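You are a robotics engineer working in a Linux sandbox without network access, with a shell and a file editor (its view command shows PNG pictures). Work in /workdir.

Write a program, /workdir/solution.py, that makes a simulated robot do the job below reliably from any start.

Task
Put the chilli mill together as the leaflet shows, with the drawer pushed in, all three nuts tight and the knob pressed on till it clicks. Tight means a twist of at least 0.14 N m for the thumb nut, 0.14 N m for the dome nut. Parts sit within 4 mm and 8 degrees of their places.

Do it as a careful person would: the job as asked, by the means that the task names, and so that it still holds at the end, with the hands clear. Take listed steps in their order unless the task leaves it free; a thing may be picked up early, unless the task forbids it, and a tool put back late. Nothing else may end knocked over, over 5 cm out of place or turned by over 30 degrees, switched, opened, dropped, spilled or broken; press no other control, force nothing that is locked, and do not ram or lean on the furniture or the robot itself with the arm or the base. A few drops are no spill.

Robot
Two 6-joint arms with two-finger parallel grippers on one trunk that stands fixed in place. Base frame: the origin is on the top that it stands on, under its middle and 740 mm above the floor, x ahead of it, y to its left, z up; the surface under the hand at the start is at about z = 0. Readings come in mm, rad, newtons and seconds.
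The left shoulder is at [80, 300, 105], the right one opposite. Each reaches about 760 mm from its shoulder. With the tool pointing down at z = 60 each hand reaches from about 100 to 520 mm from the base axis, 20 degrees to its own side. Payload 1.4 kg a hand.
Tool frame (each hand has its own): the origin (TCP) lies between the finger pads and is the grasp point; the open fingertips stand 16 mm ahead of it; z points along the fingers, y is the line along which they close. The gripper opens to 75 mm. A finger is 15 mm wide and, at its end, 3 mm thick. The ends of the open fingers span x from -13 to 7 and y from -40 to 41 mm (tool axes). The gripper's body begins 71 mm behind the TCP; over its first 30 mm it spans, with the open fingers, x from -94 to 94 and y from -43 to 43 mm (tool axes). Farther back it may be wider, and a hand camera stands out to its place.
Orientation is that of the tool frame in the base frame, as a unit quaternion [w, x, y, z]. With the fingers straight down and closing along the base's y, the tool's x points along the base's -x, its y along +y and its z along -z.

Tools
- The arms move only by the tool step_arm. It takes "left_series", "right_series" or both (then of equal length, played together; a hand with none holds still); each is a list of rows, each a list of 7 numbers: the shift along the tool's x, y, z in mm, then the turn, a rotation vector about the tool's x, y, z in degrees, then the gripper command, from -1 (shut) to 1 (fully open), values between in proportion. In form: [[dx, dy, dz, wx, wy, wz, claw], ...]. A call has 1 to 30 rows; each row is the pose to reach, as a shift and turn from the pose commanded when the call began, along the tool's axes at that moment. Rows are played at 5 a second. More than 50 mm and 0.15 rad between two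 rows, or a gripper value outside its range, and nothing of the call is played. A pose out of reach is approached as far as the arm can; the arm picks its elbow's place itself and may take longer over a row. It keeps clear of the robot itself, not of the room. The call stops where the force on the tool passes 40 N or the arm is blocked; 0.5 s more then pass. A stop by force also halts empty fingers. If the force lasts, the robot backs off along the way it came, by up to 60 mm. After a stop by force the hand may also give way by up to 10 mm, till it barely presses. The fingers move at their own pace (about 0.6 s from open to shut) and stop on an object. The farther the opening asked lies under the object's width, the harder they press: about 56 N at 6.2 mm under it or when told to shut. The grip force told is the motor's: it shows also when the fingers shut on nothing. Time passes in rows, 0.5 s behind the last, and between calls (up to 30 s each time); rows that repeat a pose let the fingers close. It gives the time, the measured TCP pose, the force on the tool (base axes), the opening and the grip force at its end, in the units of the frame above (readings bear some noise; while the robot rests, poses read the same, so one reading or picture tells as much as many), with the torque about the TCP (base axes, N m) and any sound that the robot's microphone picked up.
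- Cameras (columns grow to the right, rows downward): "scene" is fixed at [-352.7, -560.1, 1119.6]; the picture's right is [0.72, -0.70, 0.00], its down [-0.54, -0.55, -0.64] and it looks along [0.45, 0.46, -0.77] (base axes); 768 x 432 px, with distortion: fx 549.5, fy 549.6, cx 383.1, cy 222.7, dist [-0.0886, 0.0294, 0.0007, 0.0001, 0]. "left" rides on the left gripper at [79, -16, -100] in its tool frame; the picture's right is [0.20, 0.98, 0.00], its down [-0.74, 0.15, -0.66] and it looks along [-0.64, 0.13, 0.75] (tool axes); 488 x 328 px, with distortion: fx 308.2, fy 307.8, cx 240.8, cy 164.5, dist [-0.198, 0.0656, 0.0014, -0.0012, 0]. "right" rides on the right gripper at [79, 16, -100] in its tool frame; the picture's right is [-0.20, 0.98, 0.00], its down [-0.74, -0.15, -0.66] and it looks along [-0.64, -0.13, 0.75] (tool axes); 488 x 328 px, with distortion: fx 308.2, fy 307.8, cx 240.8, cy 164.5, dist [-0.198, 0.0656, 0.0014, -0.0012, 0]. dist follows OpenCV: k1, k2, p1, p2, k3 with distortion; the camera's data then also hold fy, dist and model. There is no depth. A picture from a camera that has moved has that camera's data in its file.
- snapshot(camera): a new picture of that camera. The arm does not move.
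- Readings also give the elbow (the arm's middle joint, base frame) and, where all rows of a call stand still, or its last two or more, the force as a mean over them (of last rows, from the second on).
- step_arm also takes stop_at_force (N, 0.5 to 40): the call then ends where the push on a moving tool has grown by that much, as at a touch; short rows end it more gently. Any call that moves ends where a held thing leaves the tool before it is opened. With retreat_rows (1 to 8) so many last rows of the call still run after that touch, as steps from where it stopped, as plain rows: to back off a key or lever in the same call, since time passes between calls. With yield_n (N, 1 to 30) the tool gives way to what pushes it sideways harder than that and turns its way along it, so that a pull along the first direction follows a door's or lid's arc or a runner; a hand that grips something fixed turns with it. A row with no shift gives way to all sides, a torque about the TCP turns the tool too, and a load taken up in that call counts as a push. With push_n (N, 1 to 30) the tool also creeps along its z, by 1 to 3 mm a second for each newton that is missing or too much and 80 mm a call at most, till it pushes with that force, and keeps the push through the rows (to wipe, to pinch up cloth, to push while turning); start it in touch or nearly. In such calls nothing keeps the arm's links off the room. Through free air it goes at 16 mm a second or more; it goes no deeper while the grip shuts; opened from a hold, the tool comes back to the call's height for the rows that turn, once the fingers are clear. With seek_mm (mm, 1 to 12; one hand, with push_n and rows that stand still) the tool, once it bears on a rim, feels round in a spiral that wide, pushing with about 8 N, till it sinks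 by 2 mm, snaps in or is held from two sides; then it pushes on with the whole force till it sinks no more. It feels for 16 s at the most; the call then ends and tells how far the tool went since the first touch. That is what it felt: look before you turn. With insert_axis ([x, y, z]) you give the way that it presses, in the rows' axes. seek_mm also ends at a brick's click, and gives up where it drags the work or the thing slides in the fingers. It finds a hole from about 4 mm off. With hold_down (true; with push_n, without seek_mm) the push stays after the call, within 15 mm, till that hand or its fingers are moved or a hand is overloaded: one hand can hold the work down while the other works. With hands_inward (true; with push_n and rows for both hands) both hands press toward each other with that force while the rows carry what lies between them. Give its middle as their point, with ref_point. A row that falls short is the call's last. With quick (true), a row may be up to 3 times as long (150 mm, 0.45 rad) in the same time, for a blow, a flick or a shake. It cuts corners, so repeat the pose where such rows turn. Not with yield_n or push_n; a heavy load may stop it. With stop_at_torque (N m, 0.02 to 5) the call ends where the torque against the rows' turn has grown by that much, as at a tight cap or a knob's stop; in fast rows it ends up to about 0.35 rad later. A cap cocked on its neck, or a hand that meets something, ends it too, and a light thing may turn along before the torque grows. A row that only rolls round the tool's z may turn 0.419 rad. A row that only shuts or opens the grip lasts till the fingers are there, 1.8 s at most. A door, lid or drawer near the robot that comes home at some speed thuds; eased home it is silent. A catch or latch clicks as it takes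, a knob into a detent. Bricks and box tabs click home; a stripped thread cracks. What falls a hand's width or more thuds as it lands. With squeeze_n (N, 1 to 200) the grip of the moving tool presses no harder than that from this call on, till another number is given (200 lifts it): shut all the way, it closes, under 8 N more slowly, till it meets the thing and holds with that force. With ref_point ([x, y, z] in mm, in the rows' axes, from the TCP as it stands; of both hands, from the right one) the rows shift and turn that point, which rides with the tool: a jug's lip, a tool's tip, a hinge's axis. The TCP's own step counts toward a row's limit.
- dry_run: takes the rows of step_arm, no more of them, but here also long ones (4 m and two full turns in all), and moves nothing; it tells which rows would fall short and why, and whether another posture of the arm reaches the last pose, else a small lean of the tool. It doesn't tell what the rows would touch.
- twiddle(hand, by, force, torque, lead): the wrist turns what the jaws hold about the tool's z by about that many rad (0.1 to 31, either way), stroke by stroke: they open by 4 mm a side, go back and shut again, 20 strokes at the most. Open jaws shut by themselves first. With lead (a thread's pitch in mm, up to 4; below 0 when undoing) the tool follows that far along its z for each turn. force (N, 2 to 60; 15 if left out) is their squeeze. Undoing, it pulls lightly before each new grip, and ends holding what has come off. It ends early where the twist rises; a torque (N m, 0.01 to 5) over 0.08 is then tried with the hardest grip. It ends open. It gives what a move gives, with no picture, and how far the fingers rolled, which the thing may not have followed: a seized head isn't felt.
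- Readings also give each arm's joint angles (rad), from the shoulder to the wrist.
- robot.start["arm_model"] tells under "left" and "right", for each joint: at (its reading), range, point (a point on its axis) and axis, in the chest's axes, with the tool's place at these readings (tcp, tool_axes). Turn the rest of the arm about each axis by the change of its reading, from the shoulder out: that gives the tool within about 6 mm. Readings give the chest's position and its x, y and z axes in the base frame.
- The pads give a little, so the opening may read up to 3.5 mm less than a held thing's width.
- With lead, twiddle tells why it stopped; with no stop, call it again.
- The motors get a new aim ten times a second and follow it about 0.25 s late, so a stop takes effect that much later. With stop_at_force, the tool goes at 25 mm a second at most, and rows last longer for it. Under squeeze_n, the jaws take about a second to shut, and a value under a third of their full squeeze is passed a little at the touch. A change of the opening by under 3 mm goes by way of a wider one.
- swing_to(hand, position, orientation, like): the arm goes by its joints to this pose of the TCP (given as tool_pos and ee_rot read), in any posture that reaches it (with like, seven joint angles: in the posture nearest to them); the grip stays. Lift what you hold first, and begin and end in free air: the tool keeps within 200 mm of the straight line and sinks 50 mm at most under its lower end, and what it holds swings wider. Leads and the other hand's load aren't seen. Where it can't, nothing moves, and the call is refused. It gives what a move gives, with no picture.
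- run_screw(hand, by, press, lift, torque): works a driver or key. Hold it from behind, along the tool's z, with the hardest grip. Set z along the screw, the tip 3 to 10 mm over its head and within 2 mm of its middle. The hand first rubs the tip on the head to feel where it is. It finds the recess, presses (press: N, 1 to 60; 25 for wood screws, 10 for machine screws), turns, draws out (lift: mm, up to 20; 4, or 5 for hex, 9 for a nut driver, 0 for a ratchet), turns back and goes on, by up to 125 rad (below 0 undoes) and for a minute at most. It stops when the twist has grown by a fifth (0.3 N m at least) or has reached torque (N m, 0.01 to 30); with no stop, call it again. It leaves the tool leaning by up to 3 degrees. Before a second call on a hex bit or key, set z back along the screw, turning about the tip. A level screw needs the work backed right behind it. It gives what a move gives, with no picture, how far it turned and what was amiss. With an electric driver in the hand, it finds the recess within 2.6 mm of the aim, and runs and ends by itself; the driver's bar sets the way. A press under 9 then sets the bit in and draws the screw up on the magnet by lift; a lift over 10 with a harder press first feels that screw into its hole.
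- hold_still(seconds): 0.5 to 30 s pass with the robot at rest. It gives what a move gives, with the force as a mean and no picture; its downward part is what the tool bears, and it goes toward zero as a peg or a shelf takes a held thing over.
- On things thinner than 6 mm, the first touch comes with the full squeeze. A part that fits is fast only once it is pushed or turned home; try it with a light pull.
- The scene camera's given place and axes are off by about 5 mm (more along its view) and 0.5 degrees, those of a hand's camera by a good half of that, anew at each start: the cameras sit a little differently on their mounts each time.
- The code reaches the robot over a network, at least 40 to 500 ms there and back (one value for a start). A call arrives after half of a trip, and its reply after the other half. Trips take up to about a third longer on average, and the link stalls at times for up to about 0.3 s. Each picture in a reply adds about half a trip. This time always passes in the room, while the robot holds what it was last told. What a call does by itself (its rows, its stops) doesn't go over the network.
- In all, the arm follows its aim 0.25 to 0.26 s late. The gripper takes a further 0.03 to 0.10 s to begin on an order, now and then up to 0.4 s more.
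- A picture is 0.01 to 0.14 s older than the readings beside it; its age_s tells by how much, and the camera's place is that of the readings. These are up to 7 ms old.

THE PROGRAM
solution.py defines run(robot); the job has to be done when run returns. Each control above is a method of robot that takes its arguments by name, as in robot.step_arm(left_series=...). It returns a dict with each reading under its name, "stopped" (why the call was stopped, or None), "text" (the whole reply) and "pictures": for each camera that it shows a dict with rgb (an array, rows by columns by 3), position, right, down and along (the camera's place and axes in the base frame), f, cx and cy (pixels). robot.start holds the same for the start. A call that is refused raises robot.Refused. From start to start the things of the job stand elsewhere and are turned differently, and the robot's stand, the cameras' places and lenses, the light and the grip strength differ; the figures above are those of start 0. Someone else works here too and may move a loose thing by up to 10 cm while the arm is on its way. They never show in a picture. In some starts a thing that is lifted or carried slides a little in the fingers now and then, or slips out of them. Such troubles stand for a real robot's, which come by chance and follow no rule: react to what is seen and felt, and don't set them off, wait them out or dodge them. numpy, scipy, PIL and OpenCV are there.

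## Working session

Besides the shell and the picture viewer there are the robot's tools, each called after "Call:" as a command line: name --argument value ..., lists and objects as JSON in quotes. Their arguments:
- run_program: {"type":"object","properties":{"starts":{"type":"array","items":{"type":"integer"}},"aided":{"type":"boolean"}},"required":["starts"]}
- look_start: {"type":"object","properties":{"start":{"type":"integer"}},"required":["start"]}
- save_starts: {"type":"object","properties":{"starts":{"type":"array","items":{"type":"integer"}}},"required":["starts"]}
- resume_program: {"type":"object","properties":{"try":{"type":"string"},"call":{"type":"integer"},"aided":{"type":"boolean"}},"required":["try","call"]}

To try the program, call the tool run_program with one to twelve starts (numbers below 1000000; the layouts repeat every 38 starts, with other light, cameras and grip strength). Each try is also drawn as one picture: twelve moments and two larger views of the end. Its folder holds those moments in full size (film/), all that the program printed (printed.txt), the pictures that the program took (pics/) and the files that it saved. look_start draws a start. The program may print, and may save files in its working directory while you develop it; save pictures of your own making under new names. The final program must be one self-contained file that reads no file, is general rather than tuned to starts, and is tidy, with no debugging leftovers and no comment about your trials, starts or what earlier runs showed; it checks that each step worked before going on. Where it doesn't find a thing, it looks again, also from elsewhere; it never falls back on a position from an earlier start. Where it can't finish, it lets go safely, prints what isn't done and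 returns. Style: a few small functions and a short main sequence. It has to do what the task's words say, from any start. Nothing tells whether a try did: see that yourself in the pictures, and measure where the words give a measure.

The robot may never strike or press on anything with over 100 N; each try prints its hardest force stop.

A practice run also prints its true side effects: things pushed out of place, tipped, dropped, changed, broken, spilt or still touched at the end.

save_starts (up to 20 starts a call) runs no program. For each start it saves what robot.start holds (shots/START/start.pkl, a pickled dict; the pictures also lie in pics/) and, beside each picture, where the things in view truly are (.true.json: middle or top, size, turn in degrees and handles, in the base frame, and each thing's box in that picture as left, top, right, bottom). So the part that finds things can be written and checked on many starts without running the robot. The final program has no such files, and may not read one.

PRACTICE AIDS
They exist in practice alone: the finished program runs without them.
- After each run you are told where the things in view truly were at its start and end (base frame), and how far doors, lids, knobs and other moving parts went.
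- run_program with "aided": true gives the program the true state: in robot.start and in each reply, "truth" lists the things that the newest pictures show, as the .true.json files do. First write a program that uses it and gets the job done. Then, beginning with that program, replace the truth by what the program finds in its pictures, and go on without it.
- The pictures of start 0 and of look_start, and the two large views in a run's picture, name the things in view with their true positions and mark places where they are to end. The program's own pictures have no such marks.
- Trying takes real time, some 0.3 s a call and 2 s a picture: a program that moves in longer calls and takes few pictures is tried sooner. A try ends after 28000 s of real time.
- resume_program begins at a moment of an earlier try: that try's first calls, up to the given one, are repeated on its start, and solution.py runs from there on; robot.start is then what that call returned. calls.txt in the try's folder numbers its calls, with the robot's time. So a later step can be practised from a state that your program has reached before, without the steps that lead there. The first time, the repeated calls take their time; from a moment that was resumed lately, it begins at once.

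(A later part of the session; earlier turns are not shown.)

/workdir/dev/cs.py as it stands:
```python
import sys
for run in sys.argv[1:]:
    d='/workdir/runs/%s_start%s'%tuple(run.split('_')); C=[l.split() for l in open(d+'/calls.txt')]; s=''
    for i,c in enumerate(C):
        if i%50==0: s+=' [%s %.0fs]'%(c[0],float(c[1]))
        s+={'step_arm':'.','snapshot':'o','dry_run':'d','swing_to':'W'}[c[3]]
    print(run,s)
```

Call:
run_program --starts '[232,237,202,203,204,205,206,207,208,209,210,211]' --aided false

```text
start 232: the program ran to its end; ended at 1818 s after 839 calls; force stops 0; side effects: none; picture: runs/029_start232/film.png
truly, at the start (base frame, mm): mill drawer middle [210.0, 434.0, 31.0], turned 62.0 degrees; burr spindle middle [395.0, 255.0, 71.0], turned -90.0 degrees; burr ring middle [125.0, 119.0, 9.0], turned 165.0 degrees; mill hopper middle [415.0, -95.0, 39.0], turned -56.0 degrees; hopper lid middle [450.0, 184.0, 21.0], turned -116.0 degrees; spacer ring middle [128.0, 227.0, 6.0], turned 56.0 degrees; mill crank middle [137.0, -180.0, 13.0], turned 114.0 degrees; thumb nut middle [269.0, -40.0, 18.0], turned 104.0 degrees; thumb nut middle [195.0, 94.0, 18.0], turned -23.0 degrees; dome nut middle [125.0, -10.0, 10.0], turned -137.0 degrees; crank knob middle [209.0, -214.0, 28.0], turned -61.0 degrees; brown drumette middle [270.0, -338.0, 18.0], turned -176.0 degrees; mill case middle [310.0, 110.0, 59.0], turned -90.0 degrees; yellow drumette middle [270.0, -399.0, 19.0], turned -2.0 degrees; oblong dish middle [270.0, -400.0, 6.0], turned 180.0 degrees; white prep board middle [335.0, 110.0, 5.0], turned -90.0 degrees
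truly, at the end (base frame, mm): mill drawer middle [291.0, 109.0, 53.0], turned -90.0 degrees; mill hopper middle [318.0, 109.0, 119.0], turned -137.0 degrees; hopper lid middle [318.0, 109.0, 153.0], turned -136.0 degrees; spacer ring middle [318.0, 109.0, 169.0], turned -3.0 degrees; mill crank middle [316.0, 71.0, 188.0], turned -93.0 degrees; thumb nut middle [316.0, 176.0, 103.0], turned -21.0 degrees; thumb nut middle [316.0, 44.0, 103.0], turned -26.0 degrees; dome nut middle [318.0, 108.0, 197.0], turned 34.0 degrees; crank knob middle [313.0, 31.0, 199.0], turned -73.0 degrees; yellow drumette middle [270.0, -399.0, 19.0], turned -2.0 degrees; red drumette middle [270.0, -462.0, 18.0], turned 176.0 degrees; brown drumette middle [270.0, -338.0, 18.0], turned -176.0 degrees; oblong dish middle [270.0, -400.0, 6.0], turned 180.0 degrees; dip tub middle [310.0, -600.0, 17.0], turned -90.0 degrees; mill case middle [311.0, 110.0, 59.0], turned -90.0 degrees; white prep board middle [335.0, 110.0, 5.0], turned -90.0 degrees
the mill is put together

start 237: the program ran to its end; ended at 1583 s after 862 calls; force stops 0; side effects: none; picture: runs/029_start237/film.png
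truly, at the start (base frame, mm): mill drawer middle [396.0, 268.0, 31.0], turned 5.0 degrees; burr spindle middle [395.0, 155.0, 71.0], turned -90.0 degrees; burr ring middle [159.0, 241.0, 15.0], turned 129.0 degrees; mill hopper middle [433.0, -300.0, 39.0], turned -2.0 degrees; hopper lid middle [454.0, -19.0, 21.0], turned -153.0 degrees; spacer ring middle [323.0, 246.0, 16.0], turned -171.0 degrees; mill crank middle [331.0, -171.0, 23.0], turned -101.0 degrees; thumb nut middle [159.0, -194.0, 8.0], turned -110.0 degrees; thumb nut middle [217.0, -313.0, 18.0], turned 108.0 degrees; dome nut middle [130.0, -45.0, 10.0], turned 29.0 degrees; crank knob middle [430.0, -149.0, 28.0], turned -64.0 degrees; brown drumette middle [270.0, -438.0, 18.0], turned -176.0 degrees; oblong dish middle [270.0, -500.0, 6.0], turned 180.0 degrees; mill case middle [310.0, 10.0, 59.0], turned -90.0 degrees; white prep board middle [335.0, 10.0, 5.0], turned -90.0 degrees; red drumette middle [270.0, -562.0, 18.0], turned 176.0 degrees
truly, at the end (base frame, mm): mill drawer middle [291.0, 11.0, 53.0], turned -90.0 degrees; burr spindle middle [316.0, 10.0, 137.0], turned -158.0 degrees; mill hopper middle [316.0, 11.0, 119.0], turned 90.0 degrees; hopper lid middle [317.0, 10.0, 153.0], turned 180.0 degrees; spacer ring middle [317.0, 10.0, 169.0], turned -164.0 degrees; mill crank middle [315.0, -28.0, 188.0], turned -91.0 degrees; thumb nut middle [315.0, -56.0, 102.0], turned 45.0 degrees; thumb nut middle [316.0, 76.0, 102.0], turned 39.0 degrees; dome nut middle [316.0, 10.0, 197.0], turned -145.0 degrees; crank knob middle [314.0, -68.0, 199.0], turned -70.0 degrees; brown drumette middle [270.0, -438.0, 18.0], turned -176.0 degrees; yellow drumette middle [270.0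, -499.0, 19.0], turned -2.0 degrees; oblong dish middle [270.0, -500.0, 6.0], turned 180.0 degrees; red drumette middle [270.0, -562.0, 18.0], turned 176.0 degrees; dip tub middle [310.0, -700.0, 17.0], turned -90.0 degrees
the mill is put together

start 202: the program ran to its end; ended at 1358 s after 748 calls; force stops 0; side effects: none; picture: runs/029_start202/film.png
truly, at the start (base frame, mm): mill drawer middle [420.0, 198.0, 31.0], turned 25.0 degrees; burr spindle middle [395.0, 55.0, 71.0], turned -90.0 degrees; burr ring middle [190.0, -144.0, 19.0], turned -144.0 degrees; mill hopper middle [391.0, -399.0, 39.0], turned 179.0 degrees; hopper lid middle [170.0, 232.0, 19.0], turned -82.0 degrees; spacer ring middle [202.0, 29.0, 16.0], turned 127.0 degrees; mill crank middle [192.0, -240.0, 23.0], turned 116.0 degrees; thumb nut middle [126.0, -201.0, 8.0], turned -164.0 degrees; thumb nut middle [422.0, -337.0, 18.0], turned 107.0 degrees; crank knob middle [447.0, -118.0, 28.0], turned 67.0 degrees; mill case middle [310.0, -90.0, 59.0], turned -90.0 degrees; white prep board middle [335.0, -90.0, 5.0], turned -90.0 degrees; leaflet middle [620.0, -103.0, 133.0], turned -89.0 degrees; yellow drumette middle [270.0, -599.0, 19.0], turned -2.0 degrees; oblong dish middle [270.0, -600.0, 6.0], turned 180.0 degrees; red drumette middle [270.0, -662.0, 18.0], turned 176.0 degrees
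truly, at the end (base frame, mm): mill drawer middle [291.0, -89.0, 53.0], turned -90.0 degrees; mill hopper middle [316.0, -90.0, 119.0], turned -89.0 degrees; hopper lid middle [316.0, -90.0, 153.0], turned 138.0 degrees; spacer ring middle [316.0, -90.0, 169.0], turned 138.0 degrees; mill crank middle [317.0, -129.0, 188.0], turned -90.0 degrees; thumb nut middle [316.0, -156.0, 102.0], turned -19.0 degrees; thumb nut middle [316.0, -24.0, 102.0], turned -37.0 degrees; dome nut middle [316.0, -90.0, 197.0], turned 9.0 degrees; crank knob middle [317.0, -168.0, 199.0], turned -30.0 degrees; brown drumette middle [270.0, -538.0, 18.0], turned -176.0 degrees; yellow drumette middle [270.0, -599.0, 19.0], turned -2.0 degrees; oblong dish middle [270.0, -600.0, 6.0], turned 180.0 degrees; red drumette middle [270.0, -662.0, 18.0], turned 176.0 degrees; mill case middle [311.0, -90.0, 59.0], turned -90.0 degrees; white prep board middle [335.0, -90.0, 5.0], turned -90.0 degrees
the mill is put together

start 203: the program ran to its end; ended at 1582 s after 805 calls; force stops 0; side effects: none; picture: runs/029_start203/film.png
truly, at the start (base frame, mm): mill drawer middle [419.0, 390.0, 31.0], turned -21.0 degrees; burr spindle middle [395.0, 255.0, 71.0], turned -90.0 degrees; burr ring middle [187.0, 113.0, 19.0], turned 144.0 degrees; mill hopper middle [368.0, -76.0, 39.0], turned -47.0 degrees; hopper lid middle [275.0, 460.0, 21.0], turned -168.0 degrees; spacer ring middle [111.0, 30.0, 6.0], turned -7.0 degrees; mill crank middle [183.0, -224.0, 23.0], turned 3.0 degrees; thumb nut middle [349.0, -224.0, 18.0], turned -53.0 degrees; thumb nut middle [140.0, -115.0, 8.0], turned -146.0 degrees; dome nut middle [272.0, -283.0, 14.0], turned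 64.0 degrees; crank knob middle [460.0, 48.0, 28.0], turned -130.0 degrees; brown drumette middle [270.0, -338.0, 18.0], turned -176.0 degrees; mill case middle [310.0, 110.0, 59.0], turned -90.0 degrees; yellow drumette middle [270.0, -399.0, 19.0], turned -2.0 degrees; oblong dish middle [270.0, -400.0, 6.0], turned 180.0 degrees; white prep board middle [335.0, 110.0, 5.0], turned -90.0 degrees
truly, at the end (base frame, mm): mill drawer middle [291.0, 109.0, 53.0], turned -90.0 degrees; mill hopper middle [316.0, 111.0, 119.0], turned -90.0 degrees; hopper lid middle [316.0, 109.0, 153.0], turned 179.0 degrees; spacer ring middle [316.0, 109.0, 169.0], turned 3.0 degrees; mill crank middle [314.0, 71.0, 188.0], turned -91.0 degrees; thumb nut middle [315.0, 44.0, 102.0], turned 169.0 degrees; thumb nut middle [315.0, 176.0, 102.0], turned 71.0 degrees; dome nut middle [315.0, 109.0, 197.0], turned -9.0 degrees; crank knob middle [313.0, 31.0, 198.0], turned -105.0 degrees; yellow drumette middle [270.0, -399.0, 19.0], turned -2.0 degrees; red drumette middle [270.0, -462.0, 18.0], turned 176.0 degrees; brown drumette middle [270.0, -338.0, 18.0], turned -176.0 degrees; oblong dish middle [270.0, -400.0, 6.0], turned 180.0 degrees; dip tub middle [310.0, -600.0, 17.0], turned -90.0 degrees; mill case middle [310.0, 110.0, 59.0], turned -90.0 degrees; white prep board middle [335.0, 110.0, 5.0], turned -90.0 degrees
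the mill is put together

start 204: the program ran to its end; ended at 1427 s after 811 calls; force stops 0; side effects: none; picture: runs/029_start204/film.png
truly, at the start (base frame, mm): mill drawer middle [274.0, 470.0, 31.0], turned -119.0 degrees; burr spindle middle [395.0, 255.0, 71.0], turned -90.0 degrees; burr ring middle [236.0, 343.0, 19.0], turned 48.0 degrees; mill hopper middle [437.0, -25.0, 39.0], turned -79.0 degrees; hopper lid middle [317.0, 278.0, 21.0], turned 165.0 degrees; spacer ring middle [105.0, 123.0, 6.0], turned 180.0 degrees; mill crank middle [126.0, -110.0, 13.0], turned 56.0 degrees; thumb nut middle [473.0, -141.0, 18.0], turned 86.0 degrees; thumb nut middle [129.0, 202.0, 8.0], turned 134.0 degrees; dome nut middle [151.0, -29.0, 10.0], turned 160.0 degrees; crank knob middle [253.0, -205.0, 28.0], turned 25.0 degrees; brown drumette middle [270.0, -338.0, 18.0], turned -176.0 degrees; mill case middle [310.0, 110.0, 59.0], turned -90.0 degrees; oblong dish middle [270.0, -400.0, 6.0], turned 180.0 degrees; white prep board middle [335.0, 110.0, 5.0], turned -90.0 degrees; red drumette middle [270.0, -462.0, 18.0], turned 176.0 degrees
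truly, at the end (base frame, mm): mill drawer middle [290.0, 109.0, 53.0], turned -90.0 degrees; mill hopper middle [316.0, 110.0, 119.0], turned -90.0 degrees; hopper lid middle [317.0, 109.0, 153.0], turned 178.0 degrees; spacer ring middle [317.0, 109.0, 169.0], turned -56.0 degrees; mill crank middle [314.0, 71.0, 188.0], turned -93.0 degrees; thumb nut middle [315.0, 176.0, 102.0], turned -55.0 degrees; thumb nut middle [315.0, 44.0, 102.0], turned -155.0 degrees; dome nut middle [316.0, 109.0, 197.0], turned -40.0 degrees; crank knob middle [312.0, 31.0, 198.0], turned 23.0 degrees; yellow drumette middle [270.0, -399.0, 19.0], turned -2.0 degrees; red drumette middle [270.0, -462.0, 18.0], turned 176.0 degrees; brown drumette middle [270.0, -338.0, 18.0], turned -176.0 degrees; oblong dish middle [270.0, -400.0, 6.0], turned 180.0 degrees; dip tub middle [310.0, -600.0, 17.0], turned -90.0 degrees; mill case middle [310.0, 110.0, 59.0], turned -90.0 degrees; white prep board middle [335.0, 110.0, 5.0], turned -90.0 degrees
the fingers do not close on the burr ring
the knob is not on its seat
the mill is put together

start 205: the program ran to its end; ended at 1519 s after 827 calls; force stops 0; side effects: none; picture: runs/029_start205/film.png
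truly, at the start (base frame, mm): mill drawer middle [352.0, 252.0, 31.0], turned 38.0 degrees; burr spindle middle [395.0, 155.0, 71.0], turned -90.0 degrees; burr ring middle [423.0, 36.0, 19.0], turned -159.0 degrees; mill hopper middle [442.0, -144.0, 39.0], turned 74.0 degrees; hopper lid middle [163.0, 231.0, 17.0], turned 143.0 degrees; mill crank middle [145.0, 110.0, 19.0], turned -136.0 degrees; thumb nut middle [328.0, -165.0, 18.0], turned 57.0 degrees; thumb nut middle [200.0, -70.0, 18.0], turned -47.0 degrees; dome nut middle [336.0, -355.0, 20.0], turned -165.0 degrees; crank knob middle [373.0, -266.0, 28.0], turned 161.0 degrees; brown drumette middle [270.0, -438.0, 18.0], turned -176.0 degrees; oblong dish middle [270.0, -500.0, 6.0], turned 180.0 degrees; mill case middle [310.0, 10.0, 59.0], turned -90.0 degrees; white prep board middle [335.0, 10.0, 5.0], turned -90.0 degrees; leaflet middle [620.0, -16.0, 133.0], turned -90.0 degrees; dip tub middle [310.0, -700.0, 17.0], turned -90.0 degrees
truly, at the end (base frame, mm): mill drawer middle [291.0, 9.0, 53.0], turned -90.0 degrees; mill hopper middle [316.0, 10.0, 119.0], turned 90.0 degrees; hopper lid middle [317.0, 9.0, 153.0], turned -1.0 degrees; spacer ring middle [317.0, 9.0, 169.0], turned -16.0 degrees; mill crank middle [316.0, -29.0, 188.0], turned -91.0 degrees; thumb nut middle [316.0, -56.0, 102.0], turned -85.0 degrees; thumb nut middle [316.0, 76.0, 102.0], turned 173.0 degrees; dome nut middle [317.0, 8.0, 197.0], turned 0.0 degrees; crank knob middle [315.0, -69.0, 198.0], turned 160.0 degrees; brown drumette middle [270.0, -438.0, 18.0], turned -176.0 degrees; yellow drumette middle [270.0, -499.0, 19.0], turned -2.0 degrees; oblong dish middle [270.0, -500.0, 6.0], turned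 180.0 degrees; red drumette middle [270.0, -562.0, 18.0], turned 176.0 degrees; dip tub middle [310.0, -700.0, 17.0], turned -90.0 degrees; mill case middle [311.0, 10.0, 59.0], turned -90.0 degrees
the mill is put together

start 206: the program ran to its end; ended at 1215 s after 629 calls; force stops 0; side effects: none; picture: runs/029_start206/film.png
truly, at the start (base frame, mm): mill drawer middle [255.0, 287.0, 31.0], turned -6.0 degrees; burr spindle middle [395.0, 55.0, 71.0], turned -90.0 degrees; burr ring middle [358.0, 223.0, 19.0], turned 118.0 degrees; mill hopper middle [346.0, -233.0, 39.0], turned 1.0 degrees; hopper lid middle [151.0, -101.0, 15.0], turned 46.0 degrees; spacer ring middle [276.0, 66.0, 16.0], turned -171.0 degrees; mill crank middle [202.0, -375.0, 23.0], turned 147.0 degrees; thumb nut middle [477.0, -215.0, 18.0], turned -85.0 degrees; thumb nut middle [479.0, -273.0, 18.0], turned -33.0 degrees; dome nut middle [158.0, -276.0, 10.0], turned -17.0 degrees; crank knob middle [290.0, -304.0, 28.0], turned -165.0 degrees; mill case middle [310.0, -90.0, 59.0], turned -90.0 degrees; white prep board middle [335.0, -90.0, 5.0], turned -90.0 degrees; leaflet middle [615.0, -91.0, 133.0], turned -91.0 degrees; yellow drumette middle [270.0, -599.0, 19.0], turned -2.0 degrees; oblong dish middle [270.0, -600.0, 6.0], turned 180.0 degrees
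truly, at the end (base frame, mm): mill drawer middle [290.0, -90.0, 53.0], turned -90.0 degrees; burr spindle middle [315.0, -90.0, 137.0], turned -88.0 degrees; mill hopper middle [316.0, -90.0, 119.0], turned -90.0 degrees; hopper lid middle [315.0, -90.0, 153.0], turned 100.0 degrees; spacer ring middle [315.0, -90.0, 169.0], turned -172.0 degrees; mill crank middle [316.0, -129.0, 185.0], turned -89.0 degrees; thumb nut middle [315.0, -156.0, 102.0], turned 133.0 degrees; thumb nut middle [315.0, -24.0, 102.0], turned -116.0 degrees; dome nut middle [158.0, -276.0, 10.0], turned -17.0 degrees; crank knob middle [290.0, -304.0, 28.0], turned -165.0 degrees; brown drumette middle [270.0, -538.0, 18.0], turned -176.0 degrees; yellow drumette middle [270.0, -599.0, 19.0], turned -2.0 degrees; oblong dish middle [270.0, -600.0, 6.0], turned 180.0 degrees; red drumette middle [270.0, -662.0, 18.0], turned 176.0 degrees; mill case middle [310.0, -90.0, 59.0], turned -90.0 degrees; white prep board middle [335.0, -90.0, 5.0], turned -90.0 degrees
the thumb nut is not in the fingers
there is no free way for the left arm
there is no free way for the left arm
there is no free way for the left arm
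there is no free way for the left arm
there is no free way for the left arm
there is no free way for the left arm
there is no free way for the left arm
there is no free way for the left arm
not done: dome nut, knob

start 207: the program ran to its end; ended at 1614 s after 862 calls; force stops 0; side effects: none; picture: runs/029_start207/film.png
truly, at the start (base frame, mm): mill drawer middle [300.0, 261.0, 31.0], turned 28.0 degrees; burr spindle middle [395.0, 55.0, 71.0], turned -90.0 degrees; burr ring middle [136.0, 56.0, 9.0], turned 144.0 degrees; mill hopper middle [349.0, -254.0, 39.0], turned 26.0 degrees; hopper lid middle [241.0, 121.0, 21.0], turned -78.0 degrees; spacer ring middle [395.0, 218.0, 16.0], turned -168.0 degrees; mill crank middle [156.0, -421.0, 20.0], turned 142.0 degrees; thumb nut middle [473.0, -192.0, 18.0], turned -64.0 degrees; thumb nut middle [412.0, -14.0, 18.0], turned 27.0 degrees; dome nut middle [207.0, -87.0, 20.0], turned 61.0 degrees; crank knob middle [152.0, -250.0, 13.0], turned -85.0 degrees; mill case middle [310.0, -90.0, 59.0], turned -90.0 degrees; white prep board middle [335.0, -90.0, 5.0], turned -90.0 degrees; leaflet middle [611.0, -87.0, 133.0], turned -89.0 degrees; brown drumette middle [270.0, -538.0, 18.0], turned -176.0 degrees; yellow drumette middle [270.0, -599.0, 19.0], turned -2.0 degrees
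truly, at the end (base frame, mm): mill drawer middle [291.0, -90.0, 53.0], turned -90.0 degrees; mill hopper middle [316.0, -90.0, 119.0], turned 90.0 degrees; hopper lid middle [316.0, -90.0, 153.0], turned -60.0 degrees; spacer ring middle [316.0, -90.0, 169.0], turned -150.0 degrees; mill crank middle [316.0, -127.0, 188.0], turned -89.0 degrees; thumb nut middle [316.0, -24.0, 102.0], turned 154.0 degrees; thumb nut middle [316.0, -156.0, 102.0], turned -144.0 degrees; dome nut middle [316.0, -89.0, 197.0], turned -172.0 degrees; crank knob middle [317.0, -167.0, 199.0], turned 157.0 degrees; brown drumette middle [270.0, -538.0, 18.0], turned -176.0 degrees; yellow drumette middle [270.0, -599.0, 19.0], turned -2.0 degrees; oblong dish middle [270.0, -600.0, 6.0], turned 180.0 degrees; red drumette middle [270.0, -662.0, 18.0], turned 176.0 degrees; mill case middle [311.0, -90.0, 59.0], turned -90.0 degrees; white prep board middle [335.0, -90.0, 5.0], turned -90.0 degrees
the right arm was stopped on its way
the spindle has slid in the fingers
the left arm does not get to its place
the mill is put together

start 208: the program ran to its end; ended at 1417 s after 730 calls; force stops 0; side effects: none; picture: runs/029_start208/film.png
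truly, at the start (base frame, mm): mill drawer middle [341.0, 235.0, 31.0], turned -127.0 degrees; burr spindle middle [395.0, 55.0, 71.0], turned -90.0 degrees; burr ring middle [143.0, -188.0, 9.0], turned 19.0 degrees; mill hopper middle [345.0, -393.0, 39.0], turned -178.0 degrees; hopper lid middle [169.0, 137.0, 19.0], turned 147.0 degrees; spacer ring middle [170.0, -108.0, 14.0], turned 53.0 degrees; mill crank middle [119.0, 24.0, 13.0], turned 113.0 degrees; thumb nut middle [450.0, -156.0, 18.0], turned 104.0 degrees; thumb nut middle [205.0, -248.0, 18.0], turned -32.0 degrees; dome nut middle [456.0, -338.0, 20.0], turned 57.0 degrees; crank knob middle [491.0, -260.0, 28.0], turned 88.0 degrees; mill case middle [310.0, -90.0, 59.0], turned -90.0 degrees; white prep board middle [335.0, -90.0, 5.0], turned -90.0 degrees; leaflet middle [616.0, -93.0, 133.0], turned -90.0 degrees; oblong dish middle [270.0, -600.0, 6.0], turned 180.0 degrees; red drumette middle [270.0, -662.0, 18.0], turned 176.0 degrees
truly, at the end (base frame, mm): mill drawer middle [291.0, -89.0, 53.0], turned -90.0 degrees; burr spindle middle [316.0, -90.0, 137.0], turned -99.0 degrees; mill hopper middle [316.0, -91.0, 119.0], turned -90.0 degrees; hopper lid middle [317.0, -91.0, 153.0], turned 1.0 degrees; spacer ring middle [317.0, -91.0, 169.0], turned 61.0 degrees; mill crank middle [316.0, -128.0, 188.0], turned -91.0 degrees; thumb nut middle [316.0, -24.0, 102.0], turned -33.0 degrees; thumb nut middle [316.0, -156.0, 102.0], turned -21.0 degrees; dome nut middle [316.0, -90.0, 197.0], turned -132.0 degrees; crank knob middle [316.0, -168.0, 199.0], turned 83.0 degrees; brown drumette middle [270.0, -538.0, 18.0], turned -176.0 degrees; yellow drumette middle [270.0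, -599.0, 19.0], turned -2.0 degrees; oblong dish middle [270.0, -600.0, 6.0], turned 180.0 degrees; red drumette middle [270.0, -662.0, 18.0], turned 176.0 degrees; mill case middle [311.0, -90.0, 59.0], turned -90.0 degrees; white prep board middle [335.0, -90.0, 5.0], turned -90.0 degrees
the mill is put together

start 209: the program ran to its end; ended at 1360 s after 713 calls; force stops 0; side effects: none; picture: runs/029_start209/film.png
truly, at the start (base frame, mm): mill drawer middle [257.0, 358.0, 31.0], turned -178.0 degrees; burr spindle middle [395.0, 155.0, 71.0], turned -90.0 degrees; burr ring middle [195.0, 115.0, 19.0], turned 38.0 degrees; mill hopper middle [420.0, -253.0, 39.0], turned -65.0 degrees; hopper lid middle [302.0, 171.0, 21.0], turned 92.0 degrees; spacer ring middle [463.0, 93.0, 16.0], turned 173.0 degrees; mill crank middle [300.0, -224.0, 23.0], turned -126.0 degrees; thumb nut middle [374.0, -119.0, 18.0], turned -158.0 degrees; thumb nut middle [479.0, -104.0, 18.0], turned 135.0 degrees; dome nut middle [163.0, -188.0, 10.0], turned 162.0 degrees; crank knob middle [240.0, -310.0, 28.0], turned 22.0 degrees; yellow drumette middle [270.0, -499.0, 19.0], turned -2.0 degrees; oblong dish middle [270.0, -500.0, 6.0], turned 180.0 degrees; mill case middle [310.0, 10.0, 59.0], turned -90.0 degrees; white prep board middle [335.0, 10.0, 5.0], turned -90.0 degrees; red drumette middle [270.0, -562.0, 18.0], turned 176.0 degrees
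truly, at the end (base frame, mm): mill drawer middle [290.0, 10.0, 53.0], turned -90.0 degrees; mill hopper middle [316.0, 10.0, 119.0], turned -90.0 degrees; hopper lid middle [316.0, 10.0, 153.0], turned 90.0 degrees; spacer ring middle [316.0, 10.0, 169.0], turned 171.0 degrees; mill crank middle [316.0, -28.0, 188.0], turned -90.0 degrees; thumb nut middle [315.0, -56.0, 102.0], turned 38.0 degrees; thumb nut middle [315.0, 76.0, 102.0], turned -12.0 degrees; dome nut middle [316.0, 10.0, 197.0], turned 21.0 degrees; crank knob middle [316.0, -68.0, 199.0], turned 19.0 degrees; brown drumette middle [270.0, -438.0, 18.0], turned -176.0 degrees; yellow drumette middle [270.0, -499.0, 19.0], turned -2.0 degrees; oblong dish middle [270.0, -500.0, 6.0], turned 180.0 degrees; red drumette middle [270.0, -562.0, 18.0], turned 176.0 degrees; dip tub middle [310.0, -700.0, 17.0], turned -90.0 degrees
there is no free way for the left arm
the mill is put together

start 210: the program ran to its end; ended at 1500 s after 874 calls; force stops 0; side effects: none; picture: runs/029_start210/film.png
truly, at the start (base frame, mm): mill drawer middle [229.0, 354.0, 31.0], turned 27.0 degrees; burr spindle middle [395.0, 205.0, 71.0], turned -90.0 degrees; burr ring middle [152.0, 242.0, 14.0], turned 117.0 degrees; mill hopper middle [423.0, -270.0, 39.0], turned -28.0 degrees; hopper lid middle [457.0, 89.0, 21.0], turned -89.0 degrees; spacer ring middle [459.0, 190.0, 16.0], turned 57.0 degrees; mill crank middle [153.0, -4.0, 19.0], turned 47.0 degrees; thumb nut middle [214.0, -238.0, 18.0], turned -70.0 degrees; thumb nut middle [191.0, 70.0, 18.0], turned 65.0 degrees; dome nut middle [432.0, -103.0, 20.0], turned -59.0 degrees; crank knob middle [248.0, -310.0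, 28.0], turned 51.0 degrees; yellow drumette middle [270.0, -449.0, 19.0], turned -2.0 degrees; oblong dish middle [270.0, -450.0, 6.0], turned 180.0 degrees; mill case middle [310.0, 60.0, 59.0], turned -90.0 degrees; white prep board middle [335.0, 60.0, 5.0], turned -90.0 degrees; red drumette middle [270.0, -512.0, 18.0], turned 176.0 degrees
truly, at the end (base frame, mm): mill drawer middle [290.0, 61.0, 53.0], turned -90.0 degrees; burr spindle middle [316.0, 60.0, 137.0], turned -154.0 degrees; mill hopper middle [316.0, 60.0, 119.0], turned 90.0 degrees; hopper lid middle [316.0, 59.0, 153.0], turned -90.0 degrees; spacer ring middle [316.0, 59.0, 169.0], turned 50.0 degrees; mill crank middle [316.0, 22.0, 188.0], turned -89.0 degrees; thumb nut middle [316.0, -6.0, 102.0], turned 152.0 degrees; thumb nut middle [316.0, 126.0, 102.0], turned -73.0 degrees; dome nut middle [316.0, 60.0, 197.0], turned 37.0 degrees; crank knob middle [317.0, -18.0, 199.0], turned 55.0 degrees; brown drumette middle [270.0, -388.0, 18.0], turned -176.0 degrees; yellow drumette middle [270.0, -449.0, 19.0], turned -2.0 degrees; oblong dish middle [270.0, -450.0, 6.0], turned 180.0 degrees; red drumette middle [270.0, -512.0, 18.0], turned 176.0 degrees; dip tub middle [310.0, -650.0, 17.0], turned -90.0 degrees; mill case middle [311.0, 60.0, 59.0], turned -90.0 degrees
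the drawer has slid in the fingers
the left arm was stopped on its way
the right arm does not get to its place
the mill is put together

start 211: the program ran to its end; ended at 1608 s after 1030 calls; force stops 0; side effects: none; picture: runs/029_start211/film.png
truly, at the start (base frame, mm): mill drawer middle [316.0, 459.0, 31.0], turned 135.0 degrees; burr spindle middle [395.0, 255.0, 71.0], turned -90.0 degrees; burr ring middle [181.0, 192.0, 19.0], turned 43.0 degrees; mill hopper middle [413.0, -202.0, 39.0], turned 104.0 degrees; hopper lid middle [343.0, 322.0, 21.0], turned -11.0 degrees; spacer ring middle [190.0, 363.0, 16.0], turned -141.0 degrees; mill crank middle [149.0, 61.0, 13.0], turned 71.0 degrees; thumb nut middle [121.0, -32.0, 8.0], turned -122.0 degrees; thumb nut middle [280.0, -176.0, 18.0], turned -84.0 degrees; dome nut middle [208.0, 43.0, 20.0], turned -75.0 degrees; crank knob middle [217.0, -175.0, 28.0], turned 21.0 degrees; mill case middle [310.0, 110.0, 59.0], turned -90.0 degrees; oblong dish middle [270.0, -400.0, 6.0], turned 180.0 degrees; white prep board middle [335.0, 110.0, 5.0], turned -90.0 degrees; red drumette middle [270.0, -462.0, 18.0], turned 176.0 degrees; leaflet middle [615.0, 110.0, 133.0], turned -90.0 degrees
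truly, at the end (base frame, mm): mill drawer middle [292.0, 107.0, 53.0], turned -90.0 degrees; burr spindle middle [317.0, 108.0, 137.0], turned -153.0 degrees; burr ring middle [321.0, 106.0, 99.0], turned 98.0 degrees; mill hopper middle [446.0, 108.0, 39.0], turned 60.0 degrees; hopper lid middle [344.0, 321.0, 21.0], turned -11.0 degrees; spacer ring middle [191.0, 362.0, 16.0], turned -141.0 degrees; mill crank middle [245.0, -74.0, 23.0], turned -32.0 degrees; thumb nut middle [121.0, -32.0, 8.0], turned -122.0 degrees; thumb nut middle [281.0, -177.0, 18.0], turned -84.0 degrees; dome nut middle [209.0, 42.0, 20.0], turned -75.0 degrees; crank knob middle [218.0, -176.0, 28.0], turned 21.0 degrees; yellow drumette middle [270.0, -399.0, 19.0], turned -2.0 degrees; red drumette middle [270.0, -462.0, 18.0], turned 176.0 degrees; brown drumette middle [270.0, -338.0, 18.0], turned -176.0 degrees; oblong dish middle [270.0, -400.0, 6.0], turned 180.0 degrees; dip tub middle [310.0, -600.0, 17.0], turned -90.0 degrees
the hopper does not go down
the hopper does not go down
the hopper does not go down
the hopper does not go down
the hopper does not go down
the hopper does not go down
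the hopper does not go down
the hopper does not go down
not done: hopper, thumb nut, thumb nut, lid, spacer ring, crank, dome nut, knob
```

View /workdir/runs/029_start232/film.png

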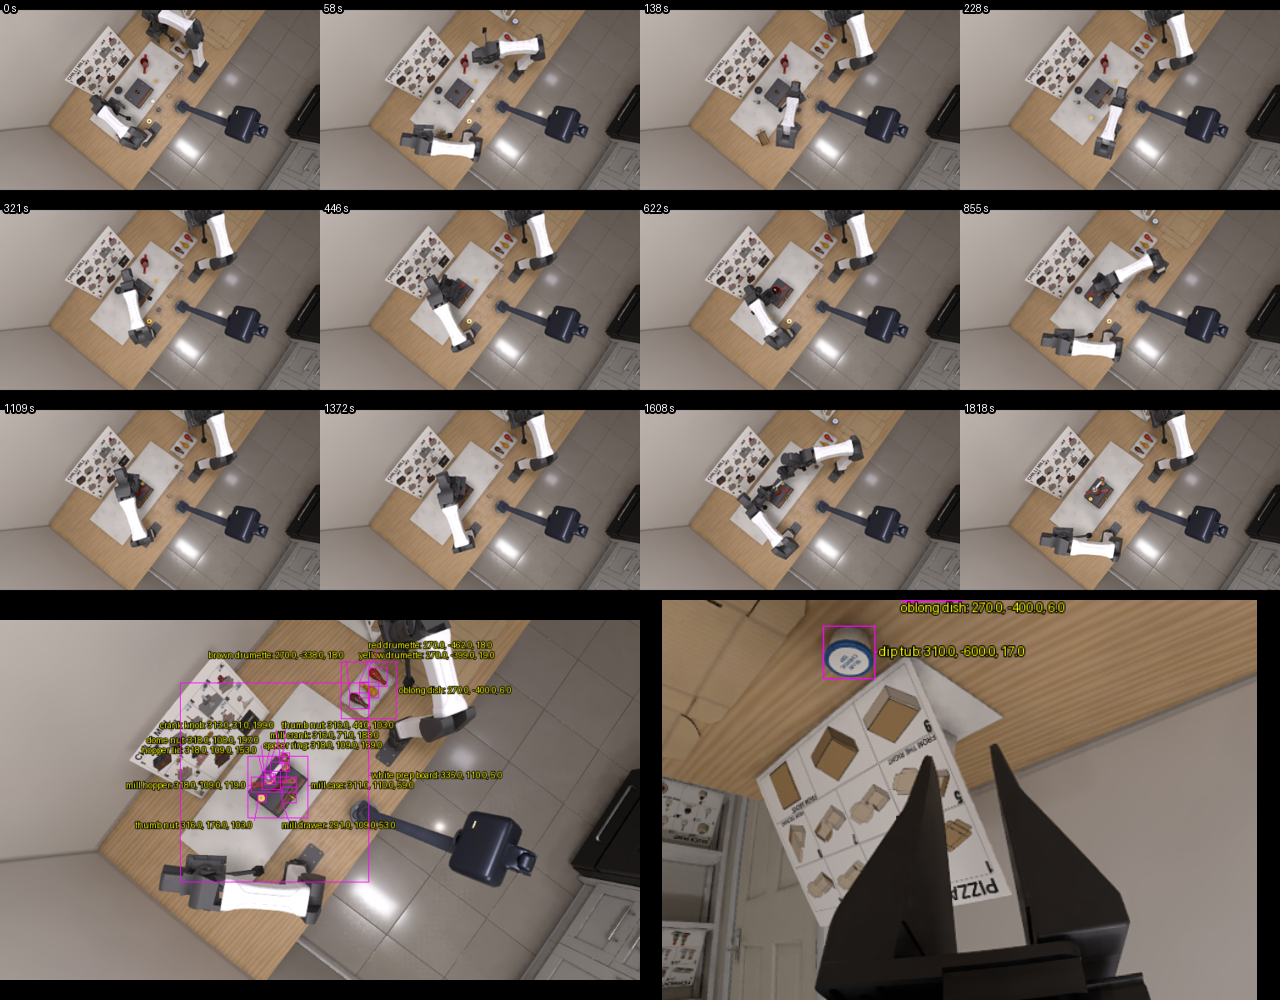

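```bash
cd /workdir/dev; python cs.py 029_232 029_206 029_211 029_209 029_204
```

```text
029_232  [1 1s]W..W..o..o..o.o..o.o..odd...o...o..o.o.o...oddddd. [51 170s]..o..o..o..o......o..o..o..o......odddd..o..o.oddd [101 272s]d..o.o......o..o.o...o..o..odddd..o..o..o.o.o.o... [151 368s]...o......o......o..o..odddd..odddd.o....o....o..o [201 444s].o......o......o..o..o..odddd..o..o.o..o..o.o...o. [251 528s]..o..o..o..o......o..o..o..o..o..o..o..o.o.o.o.o.. [301 684s]o......W..o...W..odddd..o...o..o.o......o..o..oW.. [351 780s].o......o..o..o..o..o..o..o.o.o.o.o..o..........o. [401 938s]...W..o.......W..o.ddddW..o...o..o.o......o..o..o. [451 1032s].o..odddd..o..o.o...o.dddd..o.o..o.o....o..o..o..o [501 1142s]dd..o...W.W.W.W.W.W.W.oW...W.W.W.W.W.W.W.W.W.W.W.W [551 1209s].W.oW....W.W.W.W.W.W.W.oW....o..o.o..o...o.dddd..o [601 1281s]..o.odddd..o..o.o..o.o......o..o..o..o...odddd..o. [651 1384s]o..o..o.o..o..o..o...o.......o......o..o..o..o..o. [701 1508s].o..o..o..o..o..o..o..o..o..o.o.o.o.o.o.o.o.o..o.. [751 1659s].....o........o........W..o....W..oW..o.dddd..o... [801 1752s]o..o.o...oo......o....o..o.o......o..o.
029_206  [1 1s]W..W..o..o..o.o.o..o.dd..o....o..o.o..o...o.ddddd. [51 127s]oddddd.o....o..o.o.o..o..o...o........odddd..o.... [101 204s]o.o..o..o..o.o......o..o..odddd..o......o..o.o.... [151 268s]o...o......o..o...o..o..odddd..o..o..o.o....o....o [201 339s].o..o..odddd..o....o.o..o..o.o......o..o..o...o... [251 418s].....o..o..o..o..o..o..o..o.o.o.o..o...........o.. [301 566s]........o...W..o.....W..o.ddddW..o..o......o.o.odd [351 651s]dd..o..o.....o.o..o.o..o....o..o..o..o..o......o.. [401 729s]o..o..o..o..o..o..o.o.o.o.o..o......o......o...... [451 877s]o...W..o......W..odddd..o..o..o.o......o..o..o..o. [501 954s].odddd..o...o..o.o.o..o..o..odddd..o.o..o.o......o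 [551 1028s]...o......o...o..o..o..odd..odd.o..o.oW...o.o..o.o [601 1131s]..o.o..o.o..o.o..o.o..o.o..o.
029_211  [1 1s]W..W..o..o..o..o.o.o.o.o.odd..o...o..o.o..o...o.dd [51 139s].o.....o..o.o...o...oddddd...o...o..o.o...o..o..o. [101 216s].o.....odddd..o...o..o.o...o..o..odddd..o.o..o.o.. [151 301s]o......o....o..o..odddd...o...o....o....o...o..o.o [201 372s]....o...o.....o..o...o..o......o..o..o.o.o..o..... [251 448s].o.....o..o......o......o......o......o..o..o...o. [301 521s]..odddd..o..o.o..o.o....o......o..o...o....o..o... [351 589s]..o..o..o...o..o......o......o..o....o...o..o..o.. [401 671s]....o...odddd..o..o...o..o.o..o......o......o....o [451 735s]..o......o..o..o...o..o....o..o...o..o..o......o.. [501 810s].o..o..o...o...odddd..o...o.o..o.o.....o...o..o... [551 883s]..o..o......o......o..o......o..o..o.o..o.....o.o. [601 963s].o..o....o...odddd..o....o.o..o.o....o......o..o.. [651 1033s]..o..o..o..o..o.....o..o...o..o......o......o..o.. [701 1119s]o.....o...odddd..o......o..o.o....o......o..o..... [751 1185s].o.....o..o..o..o......o..o..o......o..o......o.o. [801 1265s].o..o.....o...odddd..o...o..o..o.o.....o..o..o..o. [851 1334s].....o...o..o......o..o......o....o..o...o..o....o [901 1414s]..o..o....o...odddd..o....o....o.o..o.o......o.... [951 1478s]..o......o.....o..o......o..o......o..o....o..o... [1001 1554s]o..o....o......o..o..o..o...o.
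029_209  [1 1s]W..W..o..o..o.o..o.oddddd.o.....o..o.o.o..o..o...o [51 121s]......o.dddd..o.....o..o.o......o..o..o.dddd..o... [101 206s]o...o..o.o...o...o..o..odddd..o...o..o.o...o...o.. [151 277s].o..o..o.dddd..o.....o..o.o....o.o..o..o..o....o.. [201 370s]o..o..o..o..o..o..o.o.o.o.o..o......o.......o....W [251 509s]..o...W..o.ddddW..o...o..o.o...o..o..o..o......o.. [301 590s]o..o..o..o..o..o..o..o.o.o.o.o.o..o......o.......o [351 737s]...W..o.......W..o.ddddW..o.....o..o.o......o..o.. [401 814s]o..o..odddd..o..o.o..o.o....o..o..o..o.dddd..o..o. [451 890s]odddd..o..o..o.o..o..o..o..o...odddd...odddd..o.dd [501 975s]ddd..odddd..o.W.W.W.W.W.W.W.W.W.W.W.oW..W.W.W.W... [551 1027s].o..o.o......o..o..o..o......o........o..o..o..o.. [601 1131s]o..o..o..o..o..o..o.o.o.o.o.o.o.o..o.....o.......o [651 1272s]....W..o...W..oW..o.dddd..o....o..o.o..oo......o.. [701 1342s]o.o.....o..o.
029_204  [1 1s]W..W..o..o..o..o.o.o..o.o.o..o.o..oddddd.o...o..o. [51 134s]o.....o..o..o..o........odddd..o..o.odddd..o....o. [101 206s].o..o.o......o..o..odddd..o.o.o.....o.o.o.o.odddd. [151 300s].o.....o..o.o..o....o..o....o..o..odddd..o....o..o [201 366s].o....o...o..o..odddd..o......o..o.o.o..o..o..o... [251 431s]....o..o..o..o..o..o..o..o..o..o.o.o.o..o........o [301 573s]........o...W..o....W..odddd..o....o..o..o...o...o [351 641s]..o..oW....o......o..o..o..o..o..o..o.o.o.o.o..o.. [401 772s].........o.......o....W..o....W..o.ddddW..o.o.o..o [451 852s].o......o..o..o..o..odddd..o......o.....o..o.o.... [501 919s]..o..o..o..o.dd..o....o..o.o...o...o.dddd..o..o..o [551 991s].o...o..o..o..odddd..o...o..o.o..o..o..o...o...... [601 1061s]..o......o..o..o..o..o..o..o..o..o..o..o..o.o.o..o [651 1196s].......o..........o.......o......o..........o..... [701 1291s]...o...W..o.......W..oW..o.dddd..o...o......o..o.o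 [751 1354s]...oo.o..o.o......o......o.o..o...o...odddd..o.... [801 1414s]o..o..o..o.
```

Call:
save_starts --starts '[232,237,202,203,204,205,206,207,208,209,210,211]'

```text
shots/232: start.pkl, pics/000_scene.true.json, pics/000_right.true.json, pics/000_left.true.json
shots/237: start.pkl, pics/000_scene.true.json, pics/000_right.true.json, pics/000_left.true.json
shots/202: start.pkl, pics/000_scene.true.json, pics/000_right.true.json, pics/000_left.true.json
shots/203: start.pkl, pics/000_scene.true.json, pics/000_right.true.json, pics/000_left.true.json
shots/204: start.pkl, pics/000_scene.true.json, pics/000_right.true.json, pics/000_left.true.json
shots/205: start.pkl, pics/000_scene.true.json, pics/000_right.true.json, pics/000_left.true.json
shots/206: start.pkl, pics/000_scene.true.json, pics/000_right.true.json, pics/000_left.true.json
shots/207: start.pkl, pics/000_scene.true.json, pics/000_right.true.json, pics/000_left.true.json
shots/208: start.pkl, pics/000_scene.true.json, pics/000_right.true.json, pics/000_left.true.json
shots/209: start.pkl, pics/000_scene.true.json, pics/000_right.true.json, pics/000_left.true.json
shots/210: start.pkl, pics/000_scene.true.json, pics/000_right.true.json, pics/000_left.true.json
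shots/211: start.pkl, pics/000_scene.true.json, pics/000_right.true.json, pics/000_left.true.json
```

```bash
cd /workdir/dev; export OPENBLAS_NUM_THREADS=1; (V=/tmp/v29 nohup python pr.py 029_232 240 > /tmp/pr232.txt 2>&1 &) ; (V=/tmp/v29 nohup python pr.py 029_211 240 > /tmp/pr211.txt 2>&1 &) ; python pm.py 029_232 174-241; cp /tmp/a.png /tmp/b.png; python pm.py 029_211 141-212
```

```text
(no output)
```

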